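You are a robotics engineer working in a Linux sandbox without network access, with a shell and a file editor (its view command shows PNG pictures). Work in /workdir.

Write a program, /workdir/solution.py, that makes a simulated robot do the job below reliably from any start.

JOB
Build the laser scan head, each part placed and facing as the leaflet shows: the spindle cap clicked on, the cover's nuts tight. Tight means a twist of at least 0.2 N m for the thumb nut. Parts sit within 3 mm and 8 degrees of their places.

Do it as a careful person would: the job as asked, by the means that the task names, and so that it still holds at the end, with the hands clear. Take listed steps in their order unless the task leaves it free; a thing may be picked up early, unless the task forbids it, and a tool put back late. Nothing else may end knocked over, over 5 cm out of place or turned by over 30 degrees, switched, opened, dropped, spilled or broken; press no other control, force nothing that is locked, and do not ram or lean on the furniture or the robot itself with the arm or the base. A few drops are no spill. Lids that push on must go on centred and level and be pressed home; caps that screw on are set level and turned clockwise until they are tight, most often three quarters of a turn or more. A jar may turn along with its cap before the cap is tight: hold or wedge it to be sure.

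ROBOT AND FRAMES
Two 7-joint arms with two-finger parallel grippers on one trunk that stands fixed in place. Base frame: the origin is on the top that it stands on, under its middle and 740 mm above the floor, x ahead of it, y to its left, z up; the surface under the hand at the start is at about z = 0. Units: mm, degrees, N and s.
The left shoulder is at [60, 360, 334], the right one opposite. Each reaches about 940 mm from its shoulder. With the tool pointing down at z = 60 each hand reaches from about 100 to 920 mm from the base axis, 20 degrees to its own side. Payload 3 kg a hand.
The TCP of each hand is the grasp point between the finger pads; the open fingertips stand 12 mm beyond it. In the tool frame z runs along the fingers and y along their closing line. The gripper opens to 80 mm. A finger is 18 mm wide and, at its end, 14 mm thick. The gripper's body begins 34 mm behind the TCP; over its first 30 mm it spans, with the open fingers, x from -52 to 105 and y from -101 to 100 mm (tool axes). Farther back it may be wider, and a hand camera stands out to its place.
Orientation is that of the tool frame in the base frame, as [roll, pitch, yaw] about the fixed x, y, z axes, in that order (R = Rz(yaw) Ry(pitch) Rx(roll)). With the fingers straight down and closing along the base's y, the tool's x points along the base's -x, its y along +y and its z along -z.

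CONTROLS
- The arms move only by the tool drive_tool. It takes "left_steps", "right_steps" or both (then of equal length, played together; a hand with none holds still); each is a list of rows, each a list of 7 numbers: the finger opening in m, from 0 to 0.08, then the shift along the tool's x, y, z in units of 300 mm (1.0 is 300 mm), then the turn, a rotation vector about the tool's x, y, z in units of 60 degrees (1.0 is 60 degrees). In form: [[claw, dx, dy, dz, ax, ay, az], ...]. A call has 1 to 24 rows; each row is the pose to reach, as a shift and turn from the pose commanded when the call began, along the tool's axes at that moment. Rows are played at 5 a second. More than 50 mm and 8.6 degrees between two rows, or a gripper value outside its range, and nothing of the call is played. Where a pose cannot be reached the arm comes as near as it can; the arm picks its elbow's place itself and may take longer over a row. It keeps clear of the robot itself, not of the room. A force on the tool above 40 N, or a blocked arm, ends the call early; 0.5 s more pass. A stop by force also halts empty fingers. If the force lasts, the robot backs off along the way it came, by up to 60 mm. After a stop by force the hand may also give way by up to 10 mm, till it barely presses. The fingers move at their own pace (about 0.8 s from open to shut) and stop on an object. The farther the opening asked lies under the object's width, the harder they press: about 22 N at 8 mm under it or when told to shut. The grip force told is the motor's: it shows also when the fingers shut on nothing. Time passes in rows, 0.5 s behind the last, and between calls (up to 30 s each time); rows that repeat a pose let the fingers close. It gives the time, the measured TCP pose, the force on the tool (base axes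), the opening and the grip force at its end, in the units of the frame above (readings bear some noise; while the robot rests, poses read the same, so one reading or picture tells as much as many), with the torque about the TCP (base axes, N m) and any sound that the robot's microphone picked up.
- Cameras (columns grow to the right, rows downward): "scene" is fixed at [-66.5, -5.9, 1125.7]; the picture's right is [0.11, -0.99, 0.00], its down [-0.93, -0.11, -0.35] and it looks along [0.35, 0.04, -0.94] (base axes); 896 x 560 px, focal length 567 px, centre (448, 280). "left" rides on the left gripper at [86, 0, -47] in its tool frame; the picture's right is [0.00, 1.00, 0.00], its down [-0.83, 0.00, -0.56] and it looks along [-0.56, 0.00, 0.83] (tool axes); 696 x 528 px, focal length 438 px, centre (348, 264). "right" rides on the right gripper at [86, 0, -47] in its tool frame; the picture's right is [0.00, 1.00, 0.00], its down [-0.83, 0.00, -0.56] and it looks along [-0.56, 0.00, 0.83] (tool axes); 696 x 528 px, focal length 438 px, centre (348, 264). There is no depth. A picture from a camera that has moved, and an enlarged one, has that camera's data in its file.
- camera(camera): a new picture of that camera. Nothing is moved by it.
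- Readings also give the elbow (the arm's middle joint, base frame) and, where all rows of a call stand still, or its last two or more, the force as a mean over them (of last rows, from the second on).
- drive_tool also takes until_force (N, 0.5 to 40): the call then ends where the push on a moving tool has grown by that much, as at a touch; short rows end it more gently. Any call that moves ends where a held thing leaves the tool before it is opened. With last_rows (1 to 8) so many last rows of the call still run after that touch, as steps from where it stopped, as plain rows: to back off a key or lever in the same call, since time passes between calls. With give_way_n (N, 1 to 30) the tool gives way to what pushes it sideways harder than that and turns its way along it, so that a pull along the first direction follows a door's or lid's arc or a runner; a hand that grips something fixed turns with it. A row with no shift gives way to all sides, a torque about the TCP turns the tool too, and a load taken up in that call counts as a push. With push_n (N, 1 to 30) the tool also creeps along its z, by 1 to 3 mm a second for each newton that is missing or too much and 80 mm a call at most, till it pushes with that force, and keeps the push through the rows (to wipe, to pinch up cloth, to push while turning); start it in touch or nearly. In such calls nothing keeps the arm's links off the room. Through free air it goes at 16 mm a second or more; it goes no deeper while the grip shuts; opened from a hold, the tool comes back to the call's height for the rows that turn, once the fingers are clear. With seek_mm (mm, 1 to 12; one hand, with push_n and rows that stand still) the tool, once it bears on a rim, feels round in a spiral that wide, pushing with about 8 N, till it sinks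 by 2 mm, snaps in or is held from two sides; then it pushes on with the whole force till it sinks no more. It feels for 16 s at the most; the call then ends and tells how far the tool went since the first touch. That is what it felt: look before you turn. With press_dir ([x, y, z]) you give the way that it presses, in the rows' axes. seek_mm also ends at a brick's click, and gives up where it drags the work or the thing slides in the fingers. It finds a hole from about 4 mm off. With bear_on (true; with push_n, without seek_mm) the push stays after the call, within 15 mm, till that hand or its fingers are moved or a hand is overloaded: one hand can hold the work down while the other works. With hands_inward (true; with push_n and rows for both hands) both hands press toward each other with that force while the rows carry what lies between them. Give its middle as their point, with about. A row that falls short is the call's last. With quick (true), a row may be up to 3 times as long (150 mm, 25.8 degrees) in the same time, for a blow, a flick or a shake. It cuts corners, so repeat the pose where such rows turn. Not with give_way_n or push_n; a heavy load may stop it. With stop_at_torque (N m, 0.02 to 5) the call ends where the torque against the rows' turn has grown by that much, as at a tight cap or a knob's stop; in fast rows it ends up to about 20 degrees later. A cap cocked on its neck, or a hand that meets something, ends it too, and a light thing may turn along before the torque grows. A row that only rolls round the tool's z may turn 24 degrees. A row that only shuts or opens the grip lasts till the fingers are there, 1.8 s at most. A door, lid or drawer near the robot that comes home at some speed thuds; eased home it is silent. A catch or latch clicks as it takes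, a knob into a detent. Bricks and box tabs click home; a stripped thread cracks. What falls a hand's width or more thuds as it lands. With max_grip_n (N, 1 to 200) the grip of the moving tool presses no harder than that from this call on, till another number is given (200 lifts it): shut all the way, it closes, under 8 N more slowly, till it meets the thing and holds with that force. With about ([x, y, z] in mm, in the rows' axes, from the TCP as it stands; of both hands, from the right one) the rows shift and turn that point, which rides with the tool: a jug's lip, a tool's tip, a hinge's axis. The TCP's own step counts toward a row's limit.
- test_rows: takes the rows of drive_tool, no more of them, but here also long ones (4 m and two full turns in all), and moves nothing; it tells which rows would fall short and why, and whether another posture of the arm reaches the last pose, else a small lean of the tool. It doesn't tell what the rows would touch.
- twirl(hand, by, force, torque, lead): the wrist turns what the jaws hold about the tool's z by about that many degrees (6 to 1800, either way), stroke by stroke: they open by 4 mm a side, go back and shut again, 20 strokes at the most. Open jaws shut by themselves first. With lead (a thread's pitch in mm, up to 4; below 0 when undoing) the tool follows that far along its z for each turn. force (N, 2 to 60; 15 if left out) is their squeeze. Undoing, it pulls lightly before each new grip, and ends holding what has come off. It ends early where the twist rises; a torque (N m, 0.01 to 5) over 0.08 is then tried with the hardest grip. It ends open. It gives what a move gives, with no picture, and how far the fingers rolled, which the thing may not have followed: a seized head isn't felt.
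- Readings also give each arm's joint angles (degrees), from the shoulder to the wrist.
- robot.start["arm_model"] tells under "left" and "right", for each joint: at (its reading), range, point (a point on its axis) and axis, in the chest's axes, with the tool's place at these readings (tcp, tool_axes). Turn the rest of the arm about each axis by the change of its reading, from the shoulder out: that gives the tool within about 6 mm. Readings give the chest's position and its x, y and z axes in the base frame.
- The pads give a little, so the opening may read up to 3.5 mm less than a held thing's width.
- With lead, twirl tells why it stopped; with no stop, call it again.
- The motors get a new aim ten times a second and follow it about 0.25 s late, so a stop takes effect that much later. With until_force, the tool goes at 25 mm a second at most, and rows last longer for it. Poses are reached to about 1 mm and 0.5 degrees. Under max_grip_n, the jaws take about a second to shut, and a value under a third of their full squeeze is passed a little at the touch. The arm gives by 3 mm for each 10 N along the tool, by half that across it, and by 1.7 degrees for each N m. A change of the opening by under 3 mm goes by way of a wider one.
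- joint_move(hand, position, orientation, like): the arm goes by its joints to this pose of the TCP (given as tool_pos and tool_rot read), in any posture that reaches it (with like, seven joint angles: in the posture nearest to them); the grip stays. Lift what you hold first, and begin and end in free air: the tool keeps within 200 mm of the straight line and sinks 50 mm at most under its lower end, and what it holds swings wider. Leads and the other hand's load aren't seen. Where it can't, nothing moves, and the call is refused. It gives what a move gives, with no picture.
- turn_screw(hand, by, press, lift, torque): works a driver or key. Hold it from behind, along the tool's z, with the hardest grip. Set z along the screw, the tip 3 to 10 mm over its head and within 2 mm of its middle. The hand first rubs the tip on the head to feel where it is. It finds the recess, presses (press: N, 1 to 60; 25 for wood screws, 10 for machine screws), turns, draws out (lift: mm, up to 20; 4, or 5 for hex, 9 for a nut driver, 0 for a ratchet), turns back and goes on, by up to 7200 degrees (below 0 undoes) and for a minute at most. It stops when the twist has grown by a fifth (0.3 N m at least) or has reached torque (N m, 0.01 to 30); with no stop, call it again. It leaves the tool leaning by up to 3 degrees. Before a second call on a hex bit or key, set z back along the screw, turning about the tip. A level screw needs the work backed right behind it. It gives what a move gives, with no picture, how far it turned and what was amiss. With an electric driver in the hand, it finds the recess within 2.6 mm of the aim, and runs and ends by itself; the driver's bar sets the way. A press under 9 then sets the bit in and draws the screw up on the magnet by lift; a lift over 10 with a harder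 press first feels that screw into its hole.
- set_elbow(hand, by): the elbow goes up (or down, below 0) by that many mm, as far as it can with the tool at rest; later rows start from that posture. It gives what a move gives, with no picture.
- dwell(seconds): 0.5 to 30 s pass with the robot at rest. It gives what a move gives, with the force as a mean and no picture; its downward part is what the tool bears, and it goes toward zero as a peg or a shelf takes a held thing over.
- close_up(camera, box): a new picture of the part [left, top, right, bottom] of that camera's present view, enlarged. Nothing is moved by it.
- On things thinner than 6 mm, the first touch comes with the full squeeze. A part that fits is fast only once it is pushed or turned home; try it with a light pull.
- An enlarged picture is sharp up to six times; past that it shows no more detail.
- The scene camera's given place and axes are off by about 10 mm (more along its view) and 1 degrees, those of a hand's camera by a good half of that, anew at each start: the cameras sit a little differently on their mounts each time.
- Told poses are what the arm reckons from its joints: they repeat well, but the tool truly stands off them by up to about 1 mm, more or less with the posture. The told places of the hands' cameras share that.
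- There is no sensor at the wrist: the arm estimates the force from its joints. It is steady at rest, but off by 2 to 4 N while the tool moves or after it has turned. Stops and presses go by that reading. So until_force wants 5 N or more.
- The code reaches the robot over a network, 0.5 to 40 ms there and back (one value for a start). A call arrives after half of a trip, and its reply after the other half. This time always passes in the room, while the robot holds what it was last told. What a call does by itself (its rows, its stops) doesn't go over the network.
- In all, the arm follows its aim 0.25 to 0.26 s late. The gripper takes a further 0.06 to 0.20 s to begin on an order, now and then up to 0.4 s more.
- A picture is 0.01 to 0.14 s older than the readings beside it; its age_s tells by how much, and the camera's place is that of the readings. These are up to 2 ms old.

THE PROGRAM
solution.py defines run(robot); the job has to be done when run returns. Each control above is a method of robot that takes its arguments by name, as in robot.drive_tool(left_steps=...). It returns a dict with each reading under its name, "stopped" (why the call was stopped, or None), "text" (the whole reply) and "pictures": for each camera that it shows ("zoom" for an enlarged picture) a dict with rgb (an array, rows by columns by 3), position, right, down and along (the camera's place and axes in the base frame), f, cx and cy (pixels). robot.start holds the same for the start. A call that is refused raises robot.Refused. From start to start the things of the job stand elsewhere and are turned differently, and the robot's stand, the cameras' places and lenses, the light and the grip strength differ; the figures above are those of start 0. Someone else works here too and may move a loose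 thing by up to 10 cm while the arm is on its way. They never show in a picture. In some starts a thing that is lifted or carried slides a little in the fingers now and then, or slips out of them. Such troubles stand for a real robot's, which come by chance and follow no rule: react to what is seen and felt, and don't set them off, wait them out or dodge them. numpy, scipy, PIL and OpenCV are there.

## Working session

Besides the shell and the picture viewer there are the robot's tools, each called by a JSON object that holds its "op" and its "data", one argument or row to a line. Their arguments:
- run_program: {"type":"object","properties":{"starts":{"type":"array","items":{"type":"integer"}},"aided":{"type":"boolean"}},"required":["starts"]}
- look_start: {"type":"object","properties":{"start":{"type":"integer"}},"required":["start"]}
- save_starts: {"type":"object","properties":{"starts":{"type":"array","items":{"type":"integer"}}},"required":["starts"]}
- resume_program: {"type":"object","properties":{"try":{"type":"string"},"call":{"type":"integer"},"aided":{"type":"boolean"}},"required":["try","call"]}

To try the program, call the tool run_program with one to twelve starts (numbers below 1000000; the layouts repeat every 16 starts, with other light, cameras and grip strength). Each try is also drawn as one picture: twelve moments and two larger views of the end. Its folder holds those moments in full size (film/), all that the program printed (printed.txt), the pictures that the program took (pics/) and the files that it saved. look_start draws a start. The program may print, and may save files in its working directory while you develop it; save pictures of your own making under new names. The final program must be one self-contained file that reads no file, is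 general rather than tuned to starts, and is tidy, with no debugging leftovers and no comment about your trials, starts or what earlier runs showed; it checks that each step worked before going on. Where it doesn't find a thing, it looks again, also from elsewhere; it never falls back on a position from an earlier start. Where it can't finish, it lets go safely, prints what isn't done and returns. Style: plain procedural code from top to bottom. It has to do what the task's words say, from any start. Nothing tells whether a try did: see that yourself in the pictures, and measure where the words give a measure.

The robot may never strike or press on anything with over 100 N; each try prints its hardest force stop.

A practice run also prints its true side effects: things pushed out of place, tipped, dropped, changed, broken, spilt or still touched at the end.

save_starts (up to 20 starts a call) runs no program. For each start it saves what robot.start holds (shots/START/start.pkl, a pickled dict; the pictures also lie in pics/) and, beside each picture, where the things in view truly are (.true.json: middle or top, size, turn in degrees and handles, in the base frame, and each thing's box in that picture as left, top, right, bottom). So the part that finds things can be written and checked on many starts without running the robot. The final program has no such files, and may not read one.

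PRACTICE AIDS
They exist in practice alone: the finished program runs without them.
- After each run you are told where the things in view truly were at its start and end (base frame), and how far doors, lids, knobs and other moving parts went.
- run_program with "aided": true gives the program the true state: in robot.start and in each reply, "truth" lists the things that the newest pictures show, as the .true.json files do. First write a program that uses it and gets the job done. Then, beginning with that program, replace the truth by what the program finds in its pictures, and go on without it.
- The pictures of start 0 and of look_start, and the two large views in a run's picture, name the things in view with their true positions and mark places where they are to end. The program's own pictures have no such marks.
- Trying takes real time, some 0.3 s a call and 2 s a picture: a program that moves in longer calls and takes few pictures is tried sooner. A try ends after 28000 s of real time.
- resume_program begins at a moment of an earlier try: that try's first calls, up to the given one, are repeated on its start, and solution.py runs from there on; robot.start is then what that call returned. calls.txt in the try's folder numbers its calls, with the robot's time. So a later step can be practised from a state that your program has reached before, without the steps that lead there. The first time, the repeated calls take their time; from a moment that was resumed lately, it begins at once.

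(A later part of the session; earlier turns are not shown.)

```bash
cd /workdir && cat src/30_arm.py src/40_motion.py src/45_views.py
```

```text
# ---------------------------------------------------------------- the arms' kinematics

# Balls that cover each link of an arm that stands straight up: link, x, y, z from the shoulder, radius.
ARM_BALLS = np.array([
    (0, 0, 0, -153, 60), (0, 0, -30, -75, 60), (0, 0, -70, 0, 62),
    (1, 0, 70, 0, 62), (1, 0, 30, 77, 60), (1, 0, 0, 147, 60),
    (2, 0, 0, 227, 60), (2, 40, 25, 277, 60), (2, 82, 55, 316, 58),
    (3, 82, -55, 316, 58), (3, 40, -25, 357, 60), (3, 0, 0, 412, 60),
    (4, 0, 0, 467, 60), (4, 0, 40, 527, 50), (4, 0, 80, 587, 36), (4, 0, 88, 647, 38), (4, 0, 80, 700, 50),
    (5, 0, 0, 700, 52), (5, -88, 0, 677, 50), (5, -88, 0, 732, 50),
    (6, -88, 0, 777, 48), (6, -33, 0, 787, 32), (6, -25, 0, 825, 18), (6, 7, 0, 848, 24),
    (6, -88, -74, 812, 32), (6, -88, 74, 812, 32), (6, -88, 0, 820, 36),
    (6, -88, -76, 848, 30), (6, -88, -38, 845, 32), (6, -88, 38, 845, 32), (6, -88, 76, 848, 30),
    (6, -88, -30, 895, 22), (6, -88, 30, 895, 22)], float)
BALL_LINK = ARM_BALLS[:, 0].astype(int)
BALL_RADIUS = ARM_BALLS[:, 4]
OF_GRIPPER = ARM_BALLS[:, 3] > 800


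def read_arm(start, hand):
    model = start["arm_model"][hand]
    chest = pose(start["chest position"], np.array(start["chest axes"]).T)
    tool = pose(model["tcp"], Rotation.from_matrix(np.array(model["tool_axes"]).T).as_matrix())
    arm = {"at": np.array(model["at"]), "range": np.array(model["range"]), "tool": chest @ tool,
           "points": apply(chest, model["point"]), "axes": unit(np.array(model["axis"]) @ chest[:3, :3].T)}
    upright = link_motions(arm, np.zeros(7))[0]
    arm["tool"] = upright[6] @ arm["tool"]
    arm["points"] = np.array([apply(m, p) for m, p in zip(upright, arm["points"])])
    arm["axes"] = np.array([m[:3, :3] @ a for m, a in zip(upright, arm["axes"])])
    arm["at"] = np.zeros(7)
    arm["shoulder"] = arm["points"][1]
    return arm


def link_motions(arm, joints):
    """For rows of joint angles: how each of the seven links has moved from where the model has it."""
    angles = np.radians(np.atleast_2d(joints) - arm["at"])
    motion = np.tile(np.eye(4), (len(angles), 1, 1))
    motions = []
    for point, axis, angle in zip(arm["points"], arm["axes"], angles.T):
        cross = np.cross(np.eye(3), axis)
        step = np.tile(np.eye(4), (len(angles), 1, 1))
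        step[:, :3, :3] += np.sin(angle)[:, None, None] * cross + (1 - np.cos(angle))[:, None, None] * (cross @ cross)
        step[:, :3, 3] = point - step[:, :3, :3] @ point
        motion = motion @ step
        motions.append(motion)
    return np.stack(motions, 1)


def tool_poses(arm, joints):
    return link_motions(arm, joints)[:, 6] @ arm["tool"]


def ball_centres(arm, joints):
    motions = link_motions(arm, joints)[:, BALL_LINK]
    return np.einsum("nbij,bj->nbi", motions[..., :3, :3], ARM_BALLS[:, 1:4] + arm["shoulder"]) + motions[..., :3, 3]


def solve_joints(arm, targets, seeds, rounds=30):
    """Joint angles near the seeds that put the tool at the targets, and which of them got there."""
    joints = np.array(np.atleast_2d(seeds), float)
    low, high = arm["range"][:, 0] + 3, arm["range"][:, 1] - 3
    ease = np.array([1.0, 1.0, 0.5, 1.0, 0.5, 1.0, 1.0])
    targets = np.broadcast_to(targets, (len(joints), 4, 4))
    for _ in range(rounds):
        motions = link_motions(arm, joints)
        tool = motions[:, 6] @ arm["tool"]
        twist = Rotation.from_matrix(targets[:, :3, :3] @ tool[:, :3, :3].transpose(0, 2, 1)).as_rotvec()
        error = np.hstack([targets[:, :3, 3] - tool[:, :3, 3], 300 * twist])
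        miss = np.linalg.norm(error, axis=1)
        if miss.max() < 0.3:
            break
        axes = np.einsum("njab,jb->nja", motions[..., :3, :3], arm["axes"])
        points = np.einsum("njab,jb->nja", motions[..., :3, :3], arm["points"]) + motions[..., :3, 3]
        jacobian = np.concatenate([np.cross(axes, tool[:, None, :3, 3] - points), 300 * axes], 2)
        pull = np.einsum("nja,na->nj", jacobian, error)
        free = ease * ~(((joints <= low) & (pull < 0)) | ((joints >= high) & (pull > 0)))
        jacobian = jacobian * free[..., None]
        normal = jacobian.transpose(0, 2, 1) @ jacobian + 60 * np.eye(6)
        step = np.degrees(free * (jacobian @ np.linalg.solve(normal, error[..., None]))[..., 0])
        step /= np.maximum(1, np.abs(step).max(1, keepdims=True) / 25)
        joints = np.clip(joints + step, low, high)
    return joints, miss < 1.0


def postures(arm, target):
    """Joint angles that put the tool at the target, from plain ones to ones with a twisted wrist."""
    away = target[:3, 3] - 200 * target[:3, 2] - arm["shoulder"]
    bearing = np.degrees(np.arctan2(away[1], away[0]))
    reach = np.clip(np.hypot(away[0], away[1]), 250, 800)
    bend = [np.interp(reach, (250, 500, 800), column) for column in ((-10, 15, 70), (160, 130, 40), (25, 35, 65))]
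    sense = arm["axes"][0, 2]
    seeds = []
    for wrist in (0, 45, -45, 90, -90, 135, -135):
        for elbow in (0, 45, -45):
            roll = (yaw_of(target) - 180 - bearing) * -sense - wrist
            for lap in (-360, 0, 360):
                last = (roll + 225) % 360 - 225 + lap
                if arm["range"][6, 0] - 50 < last < arm["range"][6, 1] + 50:
                    seeds.append((bearing * sense - elbow, bend[0], elbow, bend[1], wrist, bend[2], last))
    joints, reached = solve_joints(arm, target, seeds)
    return joints[reached]


def strain(arm, joints):
    """How awkward postures are: twisted, or near a joint's end."""
    joints = np.atleast_2d(joints)
    room = np.minimum(joints - arm["range"][:, 0], arm["range"][:, 1] - joints)
    return (np.abs(joints[:, 2]) / 60) ** 2 + (np.abs(joints[:, 4]) / 70) ** 2 + (np.maximum(0, 1 - room / 14) ** 2).sum(1) * 4

# ---------------------------------------------------------------- moving the arms

FINGER = prism([(0, 12), (14.5, 12), (26.5, -22), (26.5, -35), (0, -35)], (-9.5, 9.5), 0)
HAND_SOLIDS = [prism([(a * x, b * y) for x, y in ((32, 35), (20, 103)) for a in (-1, 1) for b in (-1, 1)], (-100, -34)),
               box((-53, -28), (-18, 18), (-83, -44)), prism([(25, -100), (86, -83), (106, -69), (93, -48), (25, -85)], (-22, 22), 1)]
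FINGER_MODEL, HAND_MODEL = build([(FINGER, GREY)], 8), build([(corners, GREY) for corners in HAND_SOLIDS], 8)
LEAFLET_ZONE = np.array([(480 + 20 * k, y, min(40 * k, 270)) for k in range(15) for y in range(-400, 400, 20)], float)
PARKED = np.array([0, -42, 0, 100, 0, 122, 0], float)


def other(hand):
    return HANDS[1 - HANDS.index(hand)]


def call(cell, control, **arguments):
    """Calls a control of the robot and keeps its readings."""
    reply = getattr(cell["robot"], control)(**arguments)
    if "left_tool_pos" in reply:
        cell["readings"] = reply
    return reply


def tool_pose(cell, hand):
    readings = cell["readings"]
    return pose(readings[hand + "_tool_pos"], Rotation.from_euler("xyz", readings[hand + "_tool_rot"], degrees=True).as_matrix())


def joints_now(cell, hand):
    return np.array(cell["readings"][hand + "_joint angles"], float)


def grip_width(cell, hand):
    return cell["readings"][hand + "_grip_width"]


def finger_solids(opening):
    return [(FINGER + (0, opening / 2, 0)) * (1, side, 1) for side in (-1, 1)]


def stand_solids(cell):
    """The feet of the arms, and the camera pole with its foot and bracket."""
    foot = np.vstack([prism(ring(76), (0, 15)), prism(ring(62), (140,)), box((-155, 12), (-99, 99), (0, 15))])
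    pole = np.vstack([prism(ring(18, 12) + (15 - 0.2 * z, 0), (z,)) for z in (105, 900)])
    return [foot + (*arm["shoulder"][:2], 0) for arm in cell["arms"].values()] + [
        prism(ring(52), (0, 52)), box((-35, 35), (-32, 32), (52, 88)), box((-110, 70), (-28, 28), (88, 105)), pole]


def surroundings(cell, without=()):
    """A search tree of points on the robot's stand and on the things on the bench."""
    unknown = [] if "leaflet" in cell["things"] else [LEAFLET_ZONE]
    return cKDTree(np.vstack([cell["stand"]] + unknown + [apply(placed, BODIES[kind_of(name)]) for name, placed in cell["things"].items()
                                                          if name not in without]), balanced_tree=False, compact_nodes=False)


def wall_distance(cell, points):
    """How far points lie from the walls and the bench."""
    return np.min([points @ wall[:3] + wall[3] for wall in cell["walls"]] + [points[..., 2]], 0)


def free_space(cell, scene, points, bound):
    return np.minimum(wall_distance(cell, points), scene.query(points, distance_upper_bound=bound)[0])


def hand_clearance(cell, scene, tool, opening):
    """The least distance of the gripper from its surroundings; the fingers may come near the bench."""
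    points = apply(inverse(tool), scene.data[scene.query_ball_point(apply(tool, (0, 0, -50)), 135)])
    folded = np.c_[points[:, 0], np.abs(points[:, 1]) - opening / 2, points[:, 2]]
    return min(distances(HAND_MODEL, points).min(initial=30), distances(FINGER_MODEL, folded).min(initial=30),
               wall_distance(cell, apply(tool, HAND_MODEL["corners"])).min())


def body_distance(cell, hand, joints, centres, radii):
    """For rows of joint angles: the least distance of a row of balls from the arm's own shoulder and from the other arm."""
    inner = BALL_LINK <= 1
    own = np.linalg.norm(centres[:, :, None] - ball_centres(cell["arms"][hand], joints)[:, None, inner], axis=3) - BALL_RADIUS[inner]
    twin = ball_centres(cell["arms"][other(hand)], joints_now(cell, other(hand)))[0]
    twin = np.linalg.norm(centres[:, :, None] - twin, axis=3) - BALL_RADIUS - 25 * ~inner
    return (np.minimum(own.min(2) + 1000 * (radii < 0), twin.min(2)) - np.abs(radii)).min(1)


def arm_clearance(cell, hand, scene, joints):
    """For rows of joint angles: the arm's least distance from the robot, and that of its links from the surroundings."""
    centres = ball_centres(cell["arms"][hand], joints)
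    links = (BALL_LINK >= 2) & ~OF_GRIPPER
    least = (free_space(cell, scene, centres[:, links], 110) - BALL_RADIUS[links]).min(1)
    radii = np.where(BALL_LINK >= 4, BALL_RADIUS, -BALL_RADIUS)
    return np.minimum(least, body_distance(cell, hand, joints, centres[:, BALL_LINK >= 2], radii[BALL_LINK >= 2]))


def thinned(points, count):
    return points[::len(points) // count + 1]


def way_clearance(cell, hand, scene, joints):
    """The same for an arm on its way, with its gripper and what that holds."""
    tools = tool_poses(cell["arms"][hand], joints)

    def carried(points):
        return np.einsum("nij,pj->npi", tools[:, :3, :3], points) + tools[:, None, :3, 3]

    gripper = np.vstack([HAND_MODEL["corners"], thinned(HAND_MODEL["points"], 90), *finger_solids(cell["opening"][hand])])
    least = np.minimum(arm_clearance(cell, hand, scene, joints), free_space(cell, scene, carried(gripper), 40).min(1) - 3)
    if cell["held"][hand]:
        name, hold = cell["held"][hand]
        load = carried(apply(hold, thinned(BODIES[kind_of(name)], 150 if name == "clear cover" else 30)))
        least = np.minimum(least, free_space(cell, scene, load, 40).min(1))
        least = np.minimum(least, body_distance(cell, hand, joints, load, np.zeros(load.shape[1])))
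    return least


def way_is_free(cell, hand, scene, start, end):
    """Whether the joints can run evenly from start to end; near its ends the way may be as tight as they are."""
    count = int(np.abs(end - start)[:6].max() / 2 + abs(end - start)[6] / 5) + 3
    clearance = way_clearance(cell, hand, scene, np.linspace(start, end, count))
    steps = np.arange(count)
    wanted = np.minimum(18, np.minimum(clearance[0] + np.maximum(steps - 6, 0), clearance[-1] + np.maximum(steps[::-1] - 6, 0)) - 3)
    return bool((clearance >= wanted).all())


def ways(cell, hand, goal):
    """Free ways to the goal posture as lists of postures, the most direct first."""
    arm, start = cell["arms"][hand], joints_now(cell, hand)
    scene, verdicts = surroundings(cell), {}

    def free(a, b):
        key = (a.tobytes(), b.tobytes())
        if key not in verdicts:
            verdicts[key] = way_is_free(cell, hand, scene, a, b)
        return verdicts[key]

    def roomy(stops, room):
        return list(stops[way_clearance(cell, hand, scene, stops) > room]) if len(stops) else []

    def aside(joints):
        tool = tool_poses(arm, joints)[0]
        outward = unit([*(tool[:2, 3] - arm["shoulder"][:2]), 0])
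        moves = [(0, 0, 50), (0, 0, 130), 70 * outward + (0, 0, 30), 150 * outward + (0, 0, 80), (0, 0, 130) - 90 * outward]
        found, reached = solve_joints(arm, np.array([shift(*move) @ tool for move in moves]), np.tile(joints, (len(moves), 1)))
        return roomy(found[reached], min(18, way_clearance(cell, hand, scene, joints[None])[0] - 1))

    middle = (start + goal) / 2
    inward = 25 * np.sign(-arm["shoulder"][1] * arm["axes"][0, 2])
    hubs = roomy(np.array([(first, second, 0, fourth, 0, 180 - second - fourth, roll) for first in (middle[0], inward)
                           for second, fourth in ((-8, 142), (-25, 135)) for roll in (middle[6], start[6], goal[6])], float), 25)
    leaving, arriving = [[]] + [[j] for j in aside(start)], [[]] + [[j] for j in aside(goal)]
    options = [[start, *a, *hub, *b, goal] for a in leaving for b in arriving for hub in [[]] + [[h] for h in hubs]]
    options.sort(key=lambda way: (np.abs(np.diff(way, axis=0)) * (1, 1, 1, 1, 0.6, 0.6, 0.3)).max(1).sum() + 25 * len(way))
    return (way for way in options if all(free(a, b) for a, b in zip(way, way[1:])))


def short_legs(arm, start, end):
    """Splits an even run of the joints into legs on each of which the tool keeps near a straight line."""
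    path = tool_poses(arm, np.linspace(start, end, 13))[:, :3, 3]
    bow = np.linalg.norm(path - np.linspace(path[0], path[-1], 13), axis=1).max()
    if bow < 90 and path[:, 2].min() > min(path[0, 2], path[-1, 2]) - 25:
        return [end]
    return short_legs(arm, start, (start + end) / 2) + short_legs(arm, (start + end) / 2, end)


def run_leg(cell, hand, joints, aim):
    """Moves the arm by its joints, or along a line where that is refused and the leg is short. Returns the reply or None."""
    angles = Rotation.from_matrix(aim[:3, :3]).as_euler("xyz", degrees=True)
    try:
        return call(cell, "joint_move", hand=hand, position=aim[:3, 3].tolist(), orientation=angles.tolist(), like=joints.tolist())
    except cell["robot"].Refused:
        distance, angle = gap(tool_pose(cell, hand), aim)
        short = distance < 190 and angle < 10 and np.abs(joints - joints_now(cell, hand)).max() < 45
        return glide(cell, hand, aim) if short and can_glide(cell, hand, aim) else None


def travel(cell, hand, goal, target=None):
    """Takes the arm to a posture, with the tool exactly at target if given. Tells whether it got there without a stop."""
    arm, barred = cell["arms"][hand], []
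    for _ in range(6):
        way = next((way for way in ways(cell, hand, goal) if not any(
            np.abs(a - from_).max() < 8 and np.abs(b - to).max() < 8 for a, b in zip(way, way[1:]) for from_, to in barred)), None)
        if way is None:
            return False
        for a, b, leg in [(a, b, leg) for a, b in zip(way, way[1:]) for leg in short_legs(arm, a, b)]:
            reply = run_leg(cell, hand, leg, target if target is not None and leg is goal else tool_poses(arm, leg)[0])
            if reply is None:
                barred += [(a, b), (joints_now(cell, hand), b)]
                break
            if reply["stopped"]:
                return False
        else:
            return True
    return False


def choose_posture(cell, hand, scene, targets, margin):
    """The best posture at the first target from which the tool can go on through the others: (cost, joints)."""
    arm = cell["arms"][hand]
    first = joints = postures(arm, targets[0])
    if not len(first):
        return np.inf, None
    costs, clearance = strain(arm, joints), arm_clearance(cell, hand, scene, joints)
    for target in targets[1:]:
        moved, reached = solve_joints(arm, target, joints)
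        costs = np.maximum(costs, strain(arm, moved)) + np.where(reached, (np.abs(moved - joints)[:, :6].max(1) / 40) ** 2, np.inf)
        clearance, joints = np.minimum(clearance, arm_clearance(cell, hand, scene, moved)), moved
    costs = costs + np.where(clearance > margin, (np.maximum(0, 35 - clearance) / 15) ** 2, np.inf)
    costs = costs + np.abs(first - joints_now(cell, hand)).max(1) / 600
    return costs.min(), first[costs.argmin()]


def free_posture(cell, hand, target):
    """The best posture with the tool at a pose in free air: (cost, joints)."""
    scene = surroundings(cell)
    return choose_posture(cell, hand, scene, [target], 15) if hand_clearance(cell, scene, target, 80) > 20 else (np.inf, None)


def reach(cell, hand, target):
    cost, posture = free_posture(cell, hand, target)
    return np.isfinite(cost) and travel(cell, hand, posture, target)


def park(cell, hand):
    if np.abs(joints_now(cell, hand) - PARKED)[:4].max() > 12:
        travel(cell, hand, np.r_[PARKED[:6], np.clip(joints_now(cell, hand)[6], -120, 60)])


def rows_to(cell, hand, target, stride):
    move = inverse(tool_pose(cell, hand)) @ target
    count = int(max(np.linalg.norm(move[:3, 3]) / stride, np.linalg.norm(turn_vector(move)) / 7)) + 1
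    count = min(count, 24)
    return [[cell["opening"][hand] / 1000, *(move[:3, 3] * k / count / 300).tolist(), *(turn_vector(move) * k / count / 60).tolist()]
            for k in range(1, count + 1)]


def glide(cell, hand, target, stride=25, **options):
    """Moves the tool along a straight line, by stride mm a row."""
    return call(cell, "drive_tool", **{hand + "_steps": rows_to(cell, hand, target, stride)}, **options)


def can_glide(cell, hand, target):
    return "short" not in call(cell, "test_rows", **{hand + "_steps": rows_to(cell, hand, target, 30)})["text"]


def set_fingers(cell, hand, opening, **options):
    cell["opening"][hand] = float(np.clip(opening, 0, 80))
    return call(cell, "drive_tool", **{hand + "_steps": [[cell["opening"][hand] / 1000, 0, 0, 0, 0, 0, 0]]}, **options)

# ---------------------------------------------------------------- pictures

LENS = np.array([85.7, 0, -47.7])
SIGHT = np.array([-0.5616, 0, 0.8274])


def camera_offset(start, hand):
    """How far the told place of a hand's camera lies off that of its tool, beyond the mount's own measure."""
    tool = pose(start[hand + "_tool_pos"], Rotation.from_euler("xyz", start[hand + "_tool_rot"], degrees=True).as_matrix())
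    return np.array(start["pictures"][hand]["position"]) - apply(tool, LENS)


def blind(view, solids, margin=0.0):
    """Marks the parts of a view where these convex solids show as of no use."""
    for corners in solids:
        corners = apply(inverse(view["camera"]), corners[:, None] + margin * BALL_POINTS).reshape(-1, 3)
        if corners[:, 2].min() > 5:
            cv2.fillConvexPoly(view["clear"], cv2.convexHull(np.clip(project(view, corners), -2e4, 2e4).astype(np.int32)), 0)


def place_camera(cell, view):
    """Works out where the view's camera stood, and where in its picture the robot is in the way."""
    view["camera"] = view["told"] @ cell["mounts"][view["hand"]]
    view["clear"] = np.ones(view["image"].shape[:2], np.uint8)
    balls = []
    for hand, arm in cell["arms"].items():
        links = BALL_LINK < (5 if hand == view["hand"] else 7)
        balls.append(np.c_[ball_centres(arm, view["joints"][hand])[0], BALL_RADIUS][links])
    blind(view, [ball[:3] + ball[3] * BALL_POINTS for ball in np.vstack(balls)] + stand_solids(cell), 3)
    blind(view, [apply(view["tool"], corners) for corners in finger_solids(view["width"])])


def make_view(cell, hand, picture):
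    axes = Rotation.from_matrix(np.array([picture["right"], picture["down"], picture["along"]]).T).as_matrix()
    told = pose(np.array(picture["position"]) - cell["offsets"][hand], axes)
    image = cv2.GaussianBlur(picture["rgb"].astype(np.float32), (0, 0), 0.6)
    grain = np.median(np.linalg.norm(image[::3, 2::3][:, :200] - image[::3, :-2:3][:, :200], axis=2))
    view = {"hand": hand, "told": told, "image": image, "f": picture["f"], "noise": 1.0 + 0.6 * grain,
            "centre": np.array([picture["cx"], picture["cy"]]) - 0.5, "tool": tool_pose(cell, hand),
            "width": grip_width(cell, hand), "joints": {side: joints_now(cell, side) for side in HANDS}}
    place_camera(cell, view)
    return view


def take_view(cell, hand):
    return make_view(cell, hand, call(cell, "camera", camera=hand)["pictures"][hand])


def join_pictures(first, second, axis):
    """Joins two pictures edge to edge; the brighter one is dimmed to the other's exposure."""
    a, b = first.take([-2, -1], axis).mean(axis), second.take([0, 1], axis).mean(axis)
    usable = (np.minimum(a, b) > 8) & (np.maximum(a, b) < 250)
    gain = np.array([np.median(a[ok, k] / b[ok, k]) if ok.sum() > 30 else np.nan for k, ok in enumerate(usable.T)])
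    gain = np.where(np.isnan(gain), np.nanmedian(np.r_[gain, 1.0]), gain).astype(np.float32)
    return np.concatenate([first / gain, second] if gain.mean() > 1 else [first, second * gain], axis)


def take_sharp_view(cell, hand):
    """A view of twice the sharpness, put together from four enlarged quarters."""
    height, width = cell["picture size"][hand]
    quarters = [[call(cell, "close_up", camera=hand, box=[x, y, x + width // 2, y + height // 2])["pictures"]["zoom"]
                 for x in (0, width // 2)] for y in (0, height // 2)]
    halves = [join_pictures(*(quarter["rgb"].astype(np.float32) for quarter in row), 1) for row in quarters]
    return make_view(cell, hand, dict(quarters[0][0], rgb=join_pictures(*halves, 0)))


def looking_at(point, yaw, distance, lean=0.0):
    """The tool pose whose camera has the point in the middle of its picture."""
    tool = downward((0, 0, 0), yaw, lean)
    return shift(*(np.asarray(point) - apply(tool, LENS + distance * SIGHT))) @ tool
```

```bash
cd /workdir && cat src/50_search.py src/60_survey.py src/62_lost.py
```

```text
# ---------------------------------------------------------------- searching the bench

# How a face of each colour counts where the picture is dark, red, light or plain; first for faces that look up.
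COLOUR_VOTES = np.array([[(1, -1, -1, -0.8), (-0.8, 1.5, -1, -0.8), (-1, -1, 1, -0.4), (-0.4, -0.6, 0.2, 0), (0, -0.6, 0, 0), (-0.6, -1, 0.5, 0)],
                         [(1, -1, -1, -0.8), (-0.5, 1.5, -1, -0.8), (-0.6, -1, 0.4, 0), (-0.3, -0.6, 0.2, 0), (0.3, -0.6, 0, 0), (-0.5, -1, 0.3, 0)]],
                        np.float32)[:, [0, 2, 1, 3, 4, 5, 0]]


def soft_step(values):
    return 0.5 + 0.5 * np.tanh(values)


def bench_maps(view, centre, size, step):
    """What a view shows of a level square of size x size cells of step mm.

    The layers are: the two parts of the edges' doubled direction, dark, red, light, plain, and in sight.
    """
    ticks = (np.arange(2 * size) - size + 0.5) * step / 2 - step / 2
    back = inverse(view["camera"])
    grid = apply(back, centre) + ticks[None, :, None] * back[:3, 0] + ticks[:, None, None] * back[:3, 1]
    pixels = project(view, grid).astype(np.float32)
    seen = cv2.resize(cv2.remap(view["clear"], pixels, None, cv2.INTER_NEAREST).astype(np.float32), (size, size), interpolation=cv2.INTER_AREA)
    seen = cv2.erode((seen > 0.99).astype(np.float32), np.ones((3, 3)))
    if seen.sum() < 0.02 * seen.size:
        return np.zeros((7, size, size), np.float32)
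    patch = cv2.resize(sample(view["image"], pixels), (size, size), interpolation=cv2.INTER_AREA)
    smooth = cv2.GaussianBlur(np.log(patch + 30), (0, 0), 0.7)
    across, along = (cv2.Sobel(smooth, cv2.CV_32F, *order) / 8 for order in ((1, 0), (0, 1)))
    twice = np.array([(across ** 2 - along ** 2).sum(2), (2 * across * along).sum(2)])
    twice /= np.hypot(*twice) + 0.06 ** 2
    r, g, b = np.log((patch + 8) / (np.median(patch[seen > 0], 0) + 8)).transpose(2, 0, 1)
    red = soft_step((r + b - 0.9 * g - 0.35) / 0.15) * soft_step((r - g - 0.1) / 0.1)
    dark, light = soft_step((-g - 0.8) / 0.2) * (1 - red), soft_step((g - 0.3) / 0.12)
    return np.array([*twice, dark, red, light, np.maximum(1 - dark - red - light, 0), np.ones_like(seen)], np.float32) * seen


def stencil(view, model, placed, centre, size, step):
    """How the layers of bench_maps count for a model at this pose."""
    eye = view["camera"][:3, 3]

    def flat(points):
        return (eye + (points - eye) * ((centre[2] - eye[2]) / (points[:, 2:] - eye[2])))[:, :2]

    own_eye = apply(inverse(placed), eye)
    shown = shown_edges(model, own_eye)
    points = apply(placed, model["points"][shown])
    edge = flat(points)
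    along = flat(points + model["tangents"][shown] * model["lengths"][shown, None] @ placed[:3, :3].T) - edge
    length, angle = np.hypot(*along.T), 2 * np.arctan2(along[:, 0], -along[:, 1])
    edge_votes = np.zeros((len(edge), 7))
    edge_votes[:, [0, 1, 6]] = np.c_[np.cos(angle), np.sin(angle), np.full(len(edge), -0.3)] * length[:, None] * 5 * step
    facing = (unit(own_eye - model["skin"]) * model["skin normals"]).sum(1)
    shown = np.flatnonzero(facing > 0.1)
    shown = shown[~hidden(model, model["skin"][shown], own_eye)]
    sideways = (model["skin normals"][shown] @ placed[2, :3] < 0.8).astype(int)
    skin_votes = np.zeros((len(shown), 7))
    skin_votes[:, 2:6] = COLOUR_VOTES[sideways, model["skin colours"][shown]] * facing[shown, None] * model["patch"]
    points = np.vstack([points, apply(placed, model["skin"][shown])])
    low = points[:, 2] < centre[2] + 45
    cells = np.rint((flat(points[low]) - centre[:2]) / step).astype(int) % size
    layers = np.zeros((size, size, 7), np.float32)
    np.add.at(layers, (cells[:, 1], cells[:, 0]), np.vstack([edge_votes, skin_votes])[low])
    return layers.transpose(2, 0, 1)


def search(views, options, centre, span, step):
    """Lays models on the bench within span mm of centre and tells how well they match the views.

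    options are (model, poses about the origin). For each the best (score, pose) is returned.
    """
    centre = np.array(centre, float)
    size = fft.next_fast_len(int(2 * (span + 1.2 * max(model["radius"] for model, _ in options) + 10) / step), True)
    maps = [(view, bench_maps(view, centre, size, step)) for view in views]
    ticks = (np.arange(size) - size // 2) * step
    inside = np.hypot(ticks[:, None], ticks) <= span
    maps = [(view, layers) for view, layers in maps if layers[6][inside].any()]
    sight = sum((cv2.dilate(layers[6], np.ones((int(24 / step),) * 2)) for _, layers in maps), np.zeros((size, size)))
    inside &= sum(layers[6] for _, layers in maps) > 0
    sight = np.maximum(sight, 1)
    spectra = [(view, fft.rfft2(layers)) for view, layers in maps]
    results = []
    for model, poses in options:
        best = (-np.inf, None)
        for rest in poses if spectra else ():
            placed = shift(*centre[:2]) @ rest
            total = sum((spectrum * fft.rfft2(stencil(view, model, placed, centre, size, step)).conj()).sum(0) for view, spectrum in spectra)
            scores = np.where(inside, fft.irfft2(total, (size, size)) / sight, -np.inf)
            row, column = np.unravel_index(scores.argmax(), scores.shape)
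            if scores[row, column] > best[0]:
                best = (scores[row, column], shift(ticks[column], ticks[row]) @ placed)
        results.append(best)
    return results


def spots_of_interest(cell, views):
    """Places on the bench where the views agree that there is something."""
    centre, size, step = np.array([330.0, 40, 15]), 660, 2.0
    maps = np.array([bench_maps(view, centre, size, step) for view in views])
    spread = ndimage.gaussian_filter(np.array([np.hypot(maps[:, 0], maps[:, 1]), maps[:, 0], maps[:, 1], maps[:, 6]]), 13 / step, axes=(2, 3))
    busy, sight = np.maximum(spread[0] - np.hypot(spread[1], spread[2]), 0), spread[3]
    busy = (np.sqrt(busy * sight).sum(0) / (sight.sum(0) + 0.1)) ** 2
    rows, columns = np.nonzero((busy == cv2.dilate(busy, np.ones((15, 15)))) & (busy > 0.05))
    spots = centre + step * np.c_[columns - size // 2, rows - size // 2, 0 * rows]
    on_bench = (spots[:, 0] > 20) & (spots[:, 0] < 680) & np.all([spots @ wall[:3] + wall[3] > 15 for wall in cell["walls"]], 0)
    return spots[on_bench][np.argsort(-busy[rows, columns][on_bench])]


def close_in(views, model, placed, step):
    """Repeats a search round the pose that it found, with finer turns."""
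    for span, turns in ((16 * step, (-1, 0, 1)), (5 * step, (-0.5, 0, 0.5))):
        angle = np.degrees(3 * step / model["radius"])
        rests = [turn(z=share * angle) @ shift(*-placed[:2, 3]) @ placed for share in turns]
        (score, found), = search(views, [(model, rests)], (*placed[:2, 3], 15), span, step)
        placed = placed if found is None else found
    return score, placed


def right_wall(views):
    """Where the wall on the right meets the bench: the longest straight edge along x out there."""
    centre, size, step = np.array([400.0, -620, 0]), 240, 2.5
    maps = sum(bench_maps(view, centre, size, step) for view in views)
    edge = -maps[0].sum(1) / (maps[6].sum(1) + 40)
    rows = centre[1] + step * (np.arange(size) - size // 2)
    best = np.argmax(np.where(rows < -470, ndimage.uniform_filter1d(edge, 3), -1))
    return rows[best], edge[best]

# ---------------------------------------------------------------- finding the things

# For each hand: places on the bench to look at, and the direction of the tool's x for it.
SURVEY = {"right": [(430, -300, 165), (270, -260, 0)], "left": [(440, 0, 180), (420, 380, 180), (260, 380, 0), (240, 40, -20)]}
ON_BENCH = (4, 4, 0.05, 0.05, 0.05, 8)
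CLOSING_IN = (3, 2, 1.5, 1, 0.7, 0.5)


def make_way(cell, hand):
    """Gets ready to look with a hand: the other arm is out of the way, and its own fingers are out of the picture."""
    park(cell, other(hand))
    if grip_width(cell, hand) < 75 and not cell["held"][hand]:
        set_fingers(cell, hand, 80)


def look_round(cell):
    """Views of the whole bench; each round is taken from other places than the last."""
    along, turned = [(0, 0), (50, 35), (-30, -35)][cell["rounds"] % 3]
    cell["rounds"] += 1
    views = []
    for hand, stops in SURVEY.items():
        make_way(cell, hand)
        for x, y, yaw in stops:
            if any(reach(cell, hand, looking_at((x, y + along, 0), yaw + share * turned, 480, 15)) for share in (1, -1, 0)):
                views.append(take_sharp_view(cell, hand))
    return views


def level(placed, height=0.0):
    return shift(*placed[:2, 3], height) @ turn(z=yaw_of(placed))


def set_chassis(cell, placed):
    cell["things"]["chassis"] = placed
    for name in cell["built"]:
        cell["things"][name] = placed @ HOMES[name]


def screens(cell, without):
    """The things that may hide another in a picture."""
    shown = [(MODELS[kind_of(name)], placed) for name, placed in cell["things"].items() if name not in (without, "leaflet")]
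    return shown + [(MODELS[kind_of(held[0])], tool_pose(cell, hand) @ held[1]) for hand, held in cell["held"].items()
                    if held and held[0] != without]


def leave_out(views, name, placed):
    for view in views:
        blind(view, [apply(placed, corners) for corners in MODELS[kind_of(name)]["solids"]], 6 if name == "leaflet" else 3)


def search_each(views, kind, rests, centre, span, step):
    """Searches for a big thing view by view. Returns the best score, the pose and the view."""
    score, placed, view = max(((*search([view], [(MODELS[kind], rests)], centre, span, step)[0], view) for view in views), key=lambda r: r[0])
    return (score, placed, view) if score < 0 else (score, close_in([view], MODELS[kind], placed, 0.6 * step)[1], view)


def find_chassis(cell, views):
    score, placed, _ = search_each(views, "chassis", standing("chassis", 6), (300, -45, 15), 330, 4)
    if score > 15000:
        set_chassis(cell, placed)
    return score > 15000


def find_room(cell, views):
    """Finds the leaflet, the wall behind it and the wall on the right."""
    leave_out(views, "chassis", cell["things"]["chassis"])
    score, placed, _ = search_each(views, "leaflet", [turn(z=yaw) for yaw in range(-110, -69, 2)], (640, 0, 5), 260, 4)
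    if score > 4000:
        placed = fit(MODELS["leaflet"], views, placed, (8, 8, 0.1, 0.1, 0.1, 1.5), (10, 7, 5, 3))[0]
        cell["things"]["leaflet"] = placed
        cell["walls"][1] = np.array([-1, 0, 0, placed[0, 3] + 95])
    side, strength = right_wall(views)
    if strength > 0.3:
        cell["walls"][0] = np.array([0, 1, 0, -side - 8])


def poses_round(cell, hand, point, distance, leans):
    """Tool poses that look at a point from as many sides as there are leans, and how hard they are to take."""
    poses, total = [], 0.0
    for k, lean in enumerate(leans):
        for farther in (0, 80):
            options = [looking_at(point, 360 * k / len(leans) + more, distance + farther, lean + farther / 5) for more in (0, 20, -20)]
            (cost, posture), tool = min(((free_posture(parked(cell), hand, tool), tool) for tool in options), key=lambda r: r[0][0])
            total += min(cost, 12)
            if np.isfinite(cost):
                poses.append((posture[6], tool))
                break
    return total, [tool for _, tool in sorted(poses, key=lambda r: r[0])]


def calibrate(cell, hand):
    """Works out how a hand's camera truly sits on its mount, from views of the chassis."""
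    make_way(cell, hand)
    sightings = []
    for tool in poses_round(cell, hand, cell["things"]["chassis"][:3, 3], 300, (0, 28, 0, 28, 0))[1]:
        if reach(cell, hand, tool):
            view = take_view(cell, hand)
            rests = [turn(z=yaw_of(cell["things"]["chassis"]) + more) for more in (-3, 0, 3)]
            score, placed, _ = search_each([view], "chassis", rests, (*cell["things"]["chassis"][:2, 3], 15), 40, 3)
            if score < 20000:
                return False
            eye = view["camera"][:3, 3] - placed[:3, 3]
            placed, quality = max((fit(MODELS["chassis"], [view], shift(*unit(eye) * nearer) @ placed, (5, 5, 6, 1.2, 1.2, 1.5),
                                       (5, 4, 3, 2, 1.5, 1, 0.7, 0.5)) for nearer in (-8, 0, 8)), key=lambda r: r[1])
            note("sighting", hand, round(score), round(quality, 2))  # DEV
            if quality > 0.45:
                sightings.append((view["told"], inverse(view["camera"]) @ placed))
    chassis = level(cell["things"]["chassis"])

    def misses(numbers):
        errors = [inverse(chassis @ nudge(numbers[6:])) @ told @ nudge(numbers[:6]) @ seen for told, seen in sightings]
        return np.concatenate([np.r_[error[:3, 3], 4 * turn_vector(error)] for error in errors]
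                              + [numbers * (0.02, 0.02, 0.02, 0.3, 0.3, 0.3, 0, 0, 1.5, 10, 10, 0)])

    if len(sightings) < 3:
        return False
    numbers = least_squares(misses, np.zeros(12)).x
    worst = np.abs(misses(numbers)[:-12]).max()
    note("mount", hand, numbers, "worst", round(worst, 2))  # DEV
    cell["mounts"][hand] = nudge(numbers[:6])
    set_chassis(cell, level(chassis @ nudge(numbers[6:])))
    return worst < 1.6


def identify(views, spot):
    """Which small part stands near this spot: (score, kind, pose)."""
    results = search(views, [(MODELS[kind], standing(kind, 15)) for kind in SMALL_PARTS], spot, 36, 1.5)
    (score, placed), kind = max(zip(results, SMALL_PARTS), key=lambda r: r[0][0])
    if score > 200:
        score, placed = close_in(views, MODELS[kind], placed, 1.5)
    return score, kind, placed


def is_there(views, name, placed):
    score, found = close_in(views, MODELS[kind_of(name)], placed, 1.5)
    return score > 250 and gap(found, placed)[0] < 8


def find_parts(cell, views, wanted):
    """Finds upright parts in views of the whole bench; what is known or found is left out of the views."""
    things = cell["things"]
    for view in views:
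        place_camera(cell, view)
    doubted = {name: things.pop(name) for name in wanted if name in things and not is_there(views, name, things[name])}
    for name, placed in things.items():
        leave_out(views, name, placed)
    for centre in ((320, -330, 12), (320, 250, 12)):
        if "clear cover" in wanted and "clear cover" not in things:
            model = MODELS["clear cover"]
            (score, placed), = search(views, [(model, standing("clear cover", 3))], centre, 330, 2.5)
            if score > 1500:
                things["clear cover"] = level(fit(model, views, close_in(views, model, placed, 1.5)[1], ON_BENCH, (3, 2, 1.5, 1))[0])
                leave_out(views, "clear cover", things["clear cover"])
    found = []
    for spot in spots_of_interest(cell, views) if any(name not in things for name in wanted) else ():
        if all(score < 600 or np.linalg.norm(spot - placed[:3, 3]) > MODELS[kind]["radius"] + 12 for score, kind, placed in found):
            found.append(identify(views, spot))
    for score, kind, placed in sorted(found, key=lambda r: -r[0]):
        names = [name for name in wanted if kind_of(name) == kind and name not in things]
        if score > 300 and names and all(np.linalg.norm(placed[:2, 3] - taken[:2, 3]) > 20 for taken in things.values()):
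            things[names[0]] = level(fit(MODELS[kind], views, placed, ON_BENCH, (2, 1.5, 1))[0])
            leave_out(views, names[0], things[names[0]])
            note(names[0], round(score), against(cell, names[0]))  # DEV
    if doubted: note("DOUBTED", list(doubted))  # DEV
    things.update(doubted | things)


def get_bearings(cell):
    """Finds the chassis and the room, calibrates both cameras, and finds the parts."""
    calibrated = set()
    for _ in range(4):
        views = look_round(cell)
        if find_chassis(cell, views):
            find_room(cell, views)
            calibrated |= {hand for hand in HANDS if hand not in calibrated and calibrate(cell, hand)}
            if len(calibrated) == len(HANDS):
                for view in views:
                    place_camera(cell, view)
                find_room(cell, views)
                find_parts(cell, views, list(HOMES))
                return True
    return False


# ---------------------------------------------------------------- finding a part that has been moved or has fallen

def look_closely(cell, point, distance):
    """Sharp views of a point from up to four sides, by the hand that takes them most easily."""
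    (_, tools), hand = min(((poses_round(cell, hand, point, distance, (-10,) * 4), hand) for hand in HANDS), key=lambda r: r[0][0])
    make_way(cell, hand)
    return [take_sharp_view(cell, hand) for tool in tools if reach(cell, hand, tool)]


def search_rests(views, kind, spot, span, step):
    """Searches for a part in all its rests, on a floor 15 mm under the spot. Returns (score, pose), the best first."""
    model = MODELS[kind]
    options = [(model, [shift(z=spot[2] - 15) @ turn(z=first + more) @ rest for more in np.arange(0, 90, 250 * step / model["radius"])])
               for rest in RESTS[kind] for first in (0, 90, 180, 270)]
    return sorted((result for result in search(views, options, spot, span, step) if result[1] is not None), key=lambda r: -r[0])


def how_it_lies(cell, views, name, spots, span):
    """The pose in which a part best matches close views round some spots: (worth, quality, pose)."""
    model, results = MODELS[kind_of(name)], [(-np.inf, 0.0, None)]
    for spot in spots:
        spread = (4, 4, 0.5, 1, 1, 8) if spot[2] < 20 else (4, 4, 5, 10, 10, 8)
        for _, placed in search_rests(views, kind_of(name), spot, span, 1.2)[:8]:
            placed, quality = fit(model, views, placed, spread, (4, *CLOSING_IN), screens(cell, name), pose(apply(placed, model["middle"])))
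            (score, _), = search(views, [(model, [shift(*-placed[:2, 3]) @ placed])], (*placed[:2, 3], spot[2]), 1.3, 1.2)
            results.append((score + 1500 * quality, quality, placed))
    for r in sorted(results[1:], key=lambda r: -r[0])[:3]: note("  lies", name, round(r[0] - 1500 * r[1]), round(r[1], 2), r[2][2, :3], against(cell, name, r[2]))  # DEV
    return max(results, key=lambda r: r[0])


def inspect(cell, name, spot):
    """Looks for a part closely at a spot, however it may lie. Tells whether it is there."""
    cell["things"].pop(name, None)
    checkpoint(cell)  # DEV
    _, quality, placed = how_it_lies(cell, look_closely(cell, spot, 220 + MODELS[kind_of(name)]["radius"]), name, [spot], 25)
    if quality > 0.5:
        cell["things"][name] = level(placed, placed[2, 3]) if tilt_of(placed) < 4 else placed
    return name in cell["things"]


def locate(cell, name):
    """Looks over the whole bench anew, and for this part also on the chassis. Tells whether it was found."""
    things, kind = cell["things"], kind_of(name)
    things.pop(name, None)
    checkpoint(cell)  # DEV
    views = look_round(cell)
    if not find_chassis(cell, views):
        return False
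    set_chassis(cell, level(fit(MODELS["chassis"], views, things["chassis"], (4, 4, 0.05, 0.05, 0.05, 2), (4, *CLOSING_IN), screens(cell, "chassis"))[0]))
    find_parts(cell, views, [part for part in HOMES if part != name and part not in cell["built"]])
    leads = [result for spot in spots_of_interest(cell, views)[:8] for result in search_rests(views, kind, spot, 36, 1.8)[:1]]
    note("leads", name, [(round(s), p[:2, 3].round().tolist()) for s, p in leads])  # DEV
    for score, placed in sorted(leads, key=lambda r: -r[0])[:3]:
        if score > 150 and inspect(cell, name, (*apply(placed, MODELS[kind]["middle"])[:2], 15)):
            return True
    floor = POST_TOP + COVER_THICKNESS if kind == "clear cover" or "clear cover" in cell["built"] else (PLATE_TOP + RIM_TOP) / 2
    spots = apply(things["chassis"], box((-100, 0, 100), (-45, 45), (floor + 15,)))
    _, quality, placed = how_it_lies(cell, look_closely(cell, spots.mean(0), 340), name, spots, 70)
    return quality > 0.4 and inspect(cell, name, (*apply(placed, MODELS[kind]["middle"])[:2], floor + 15))
```

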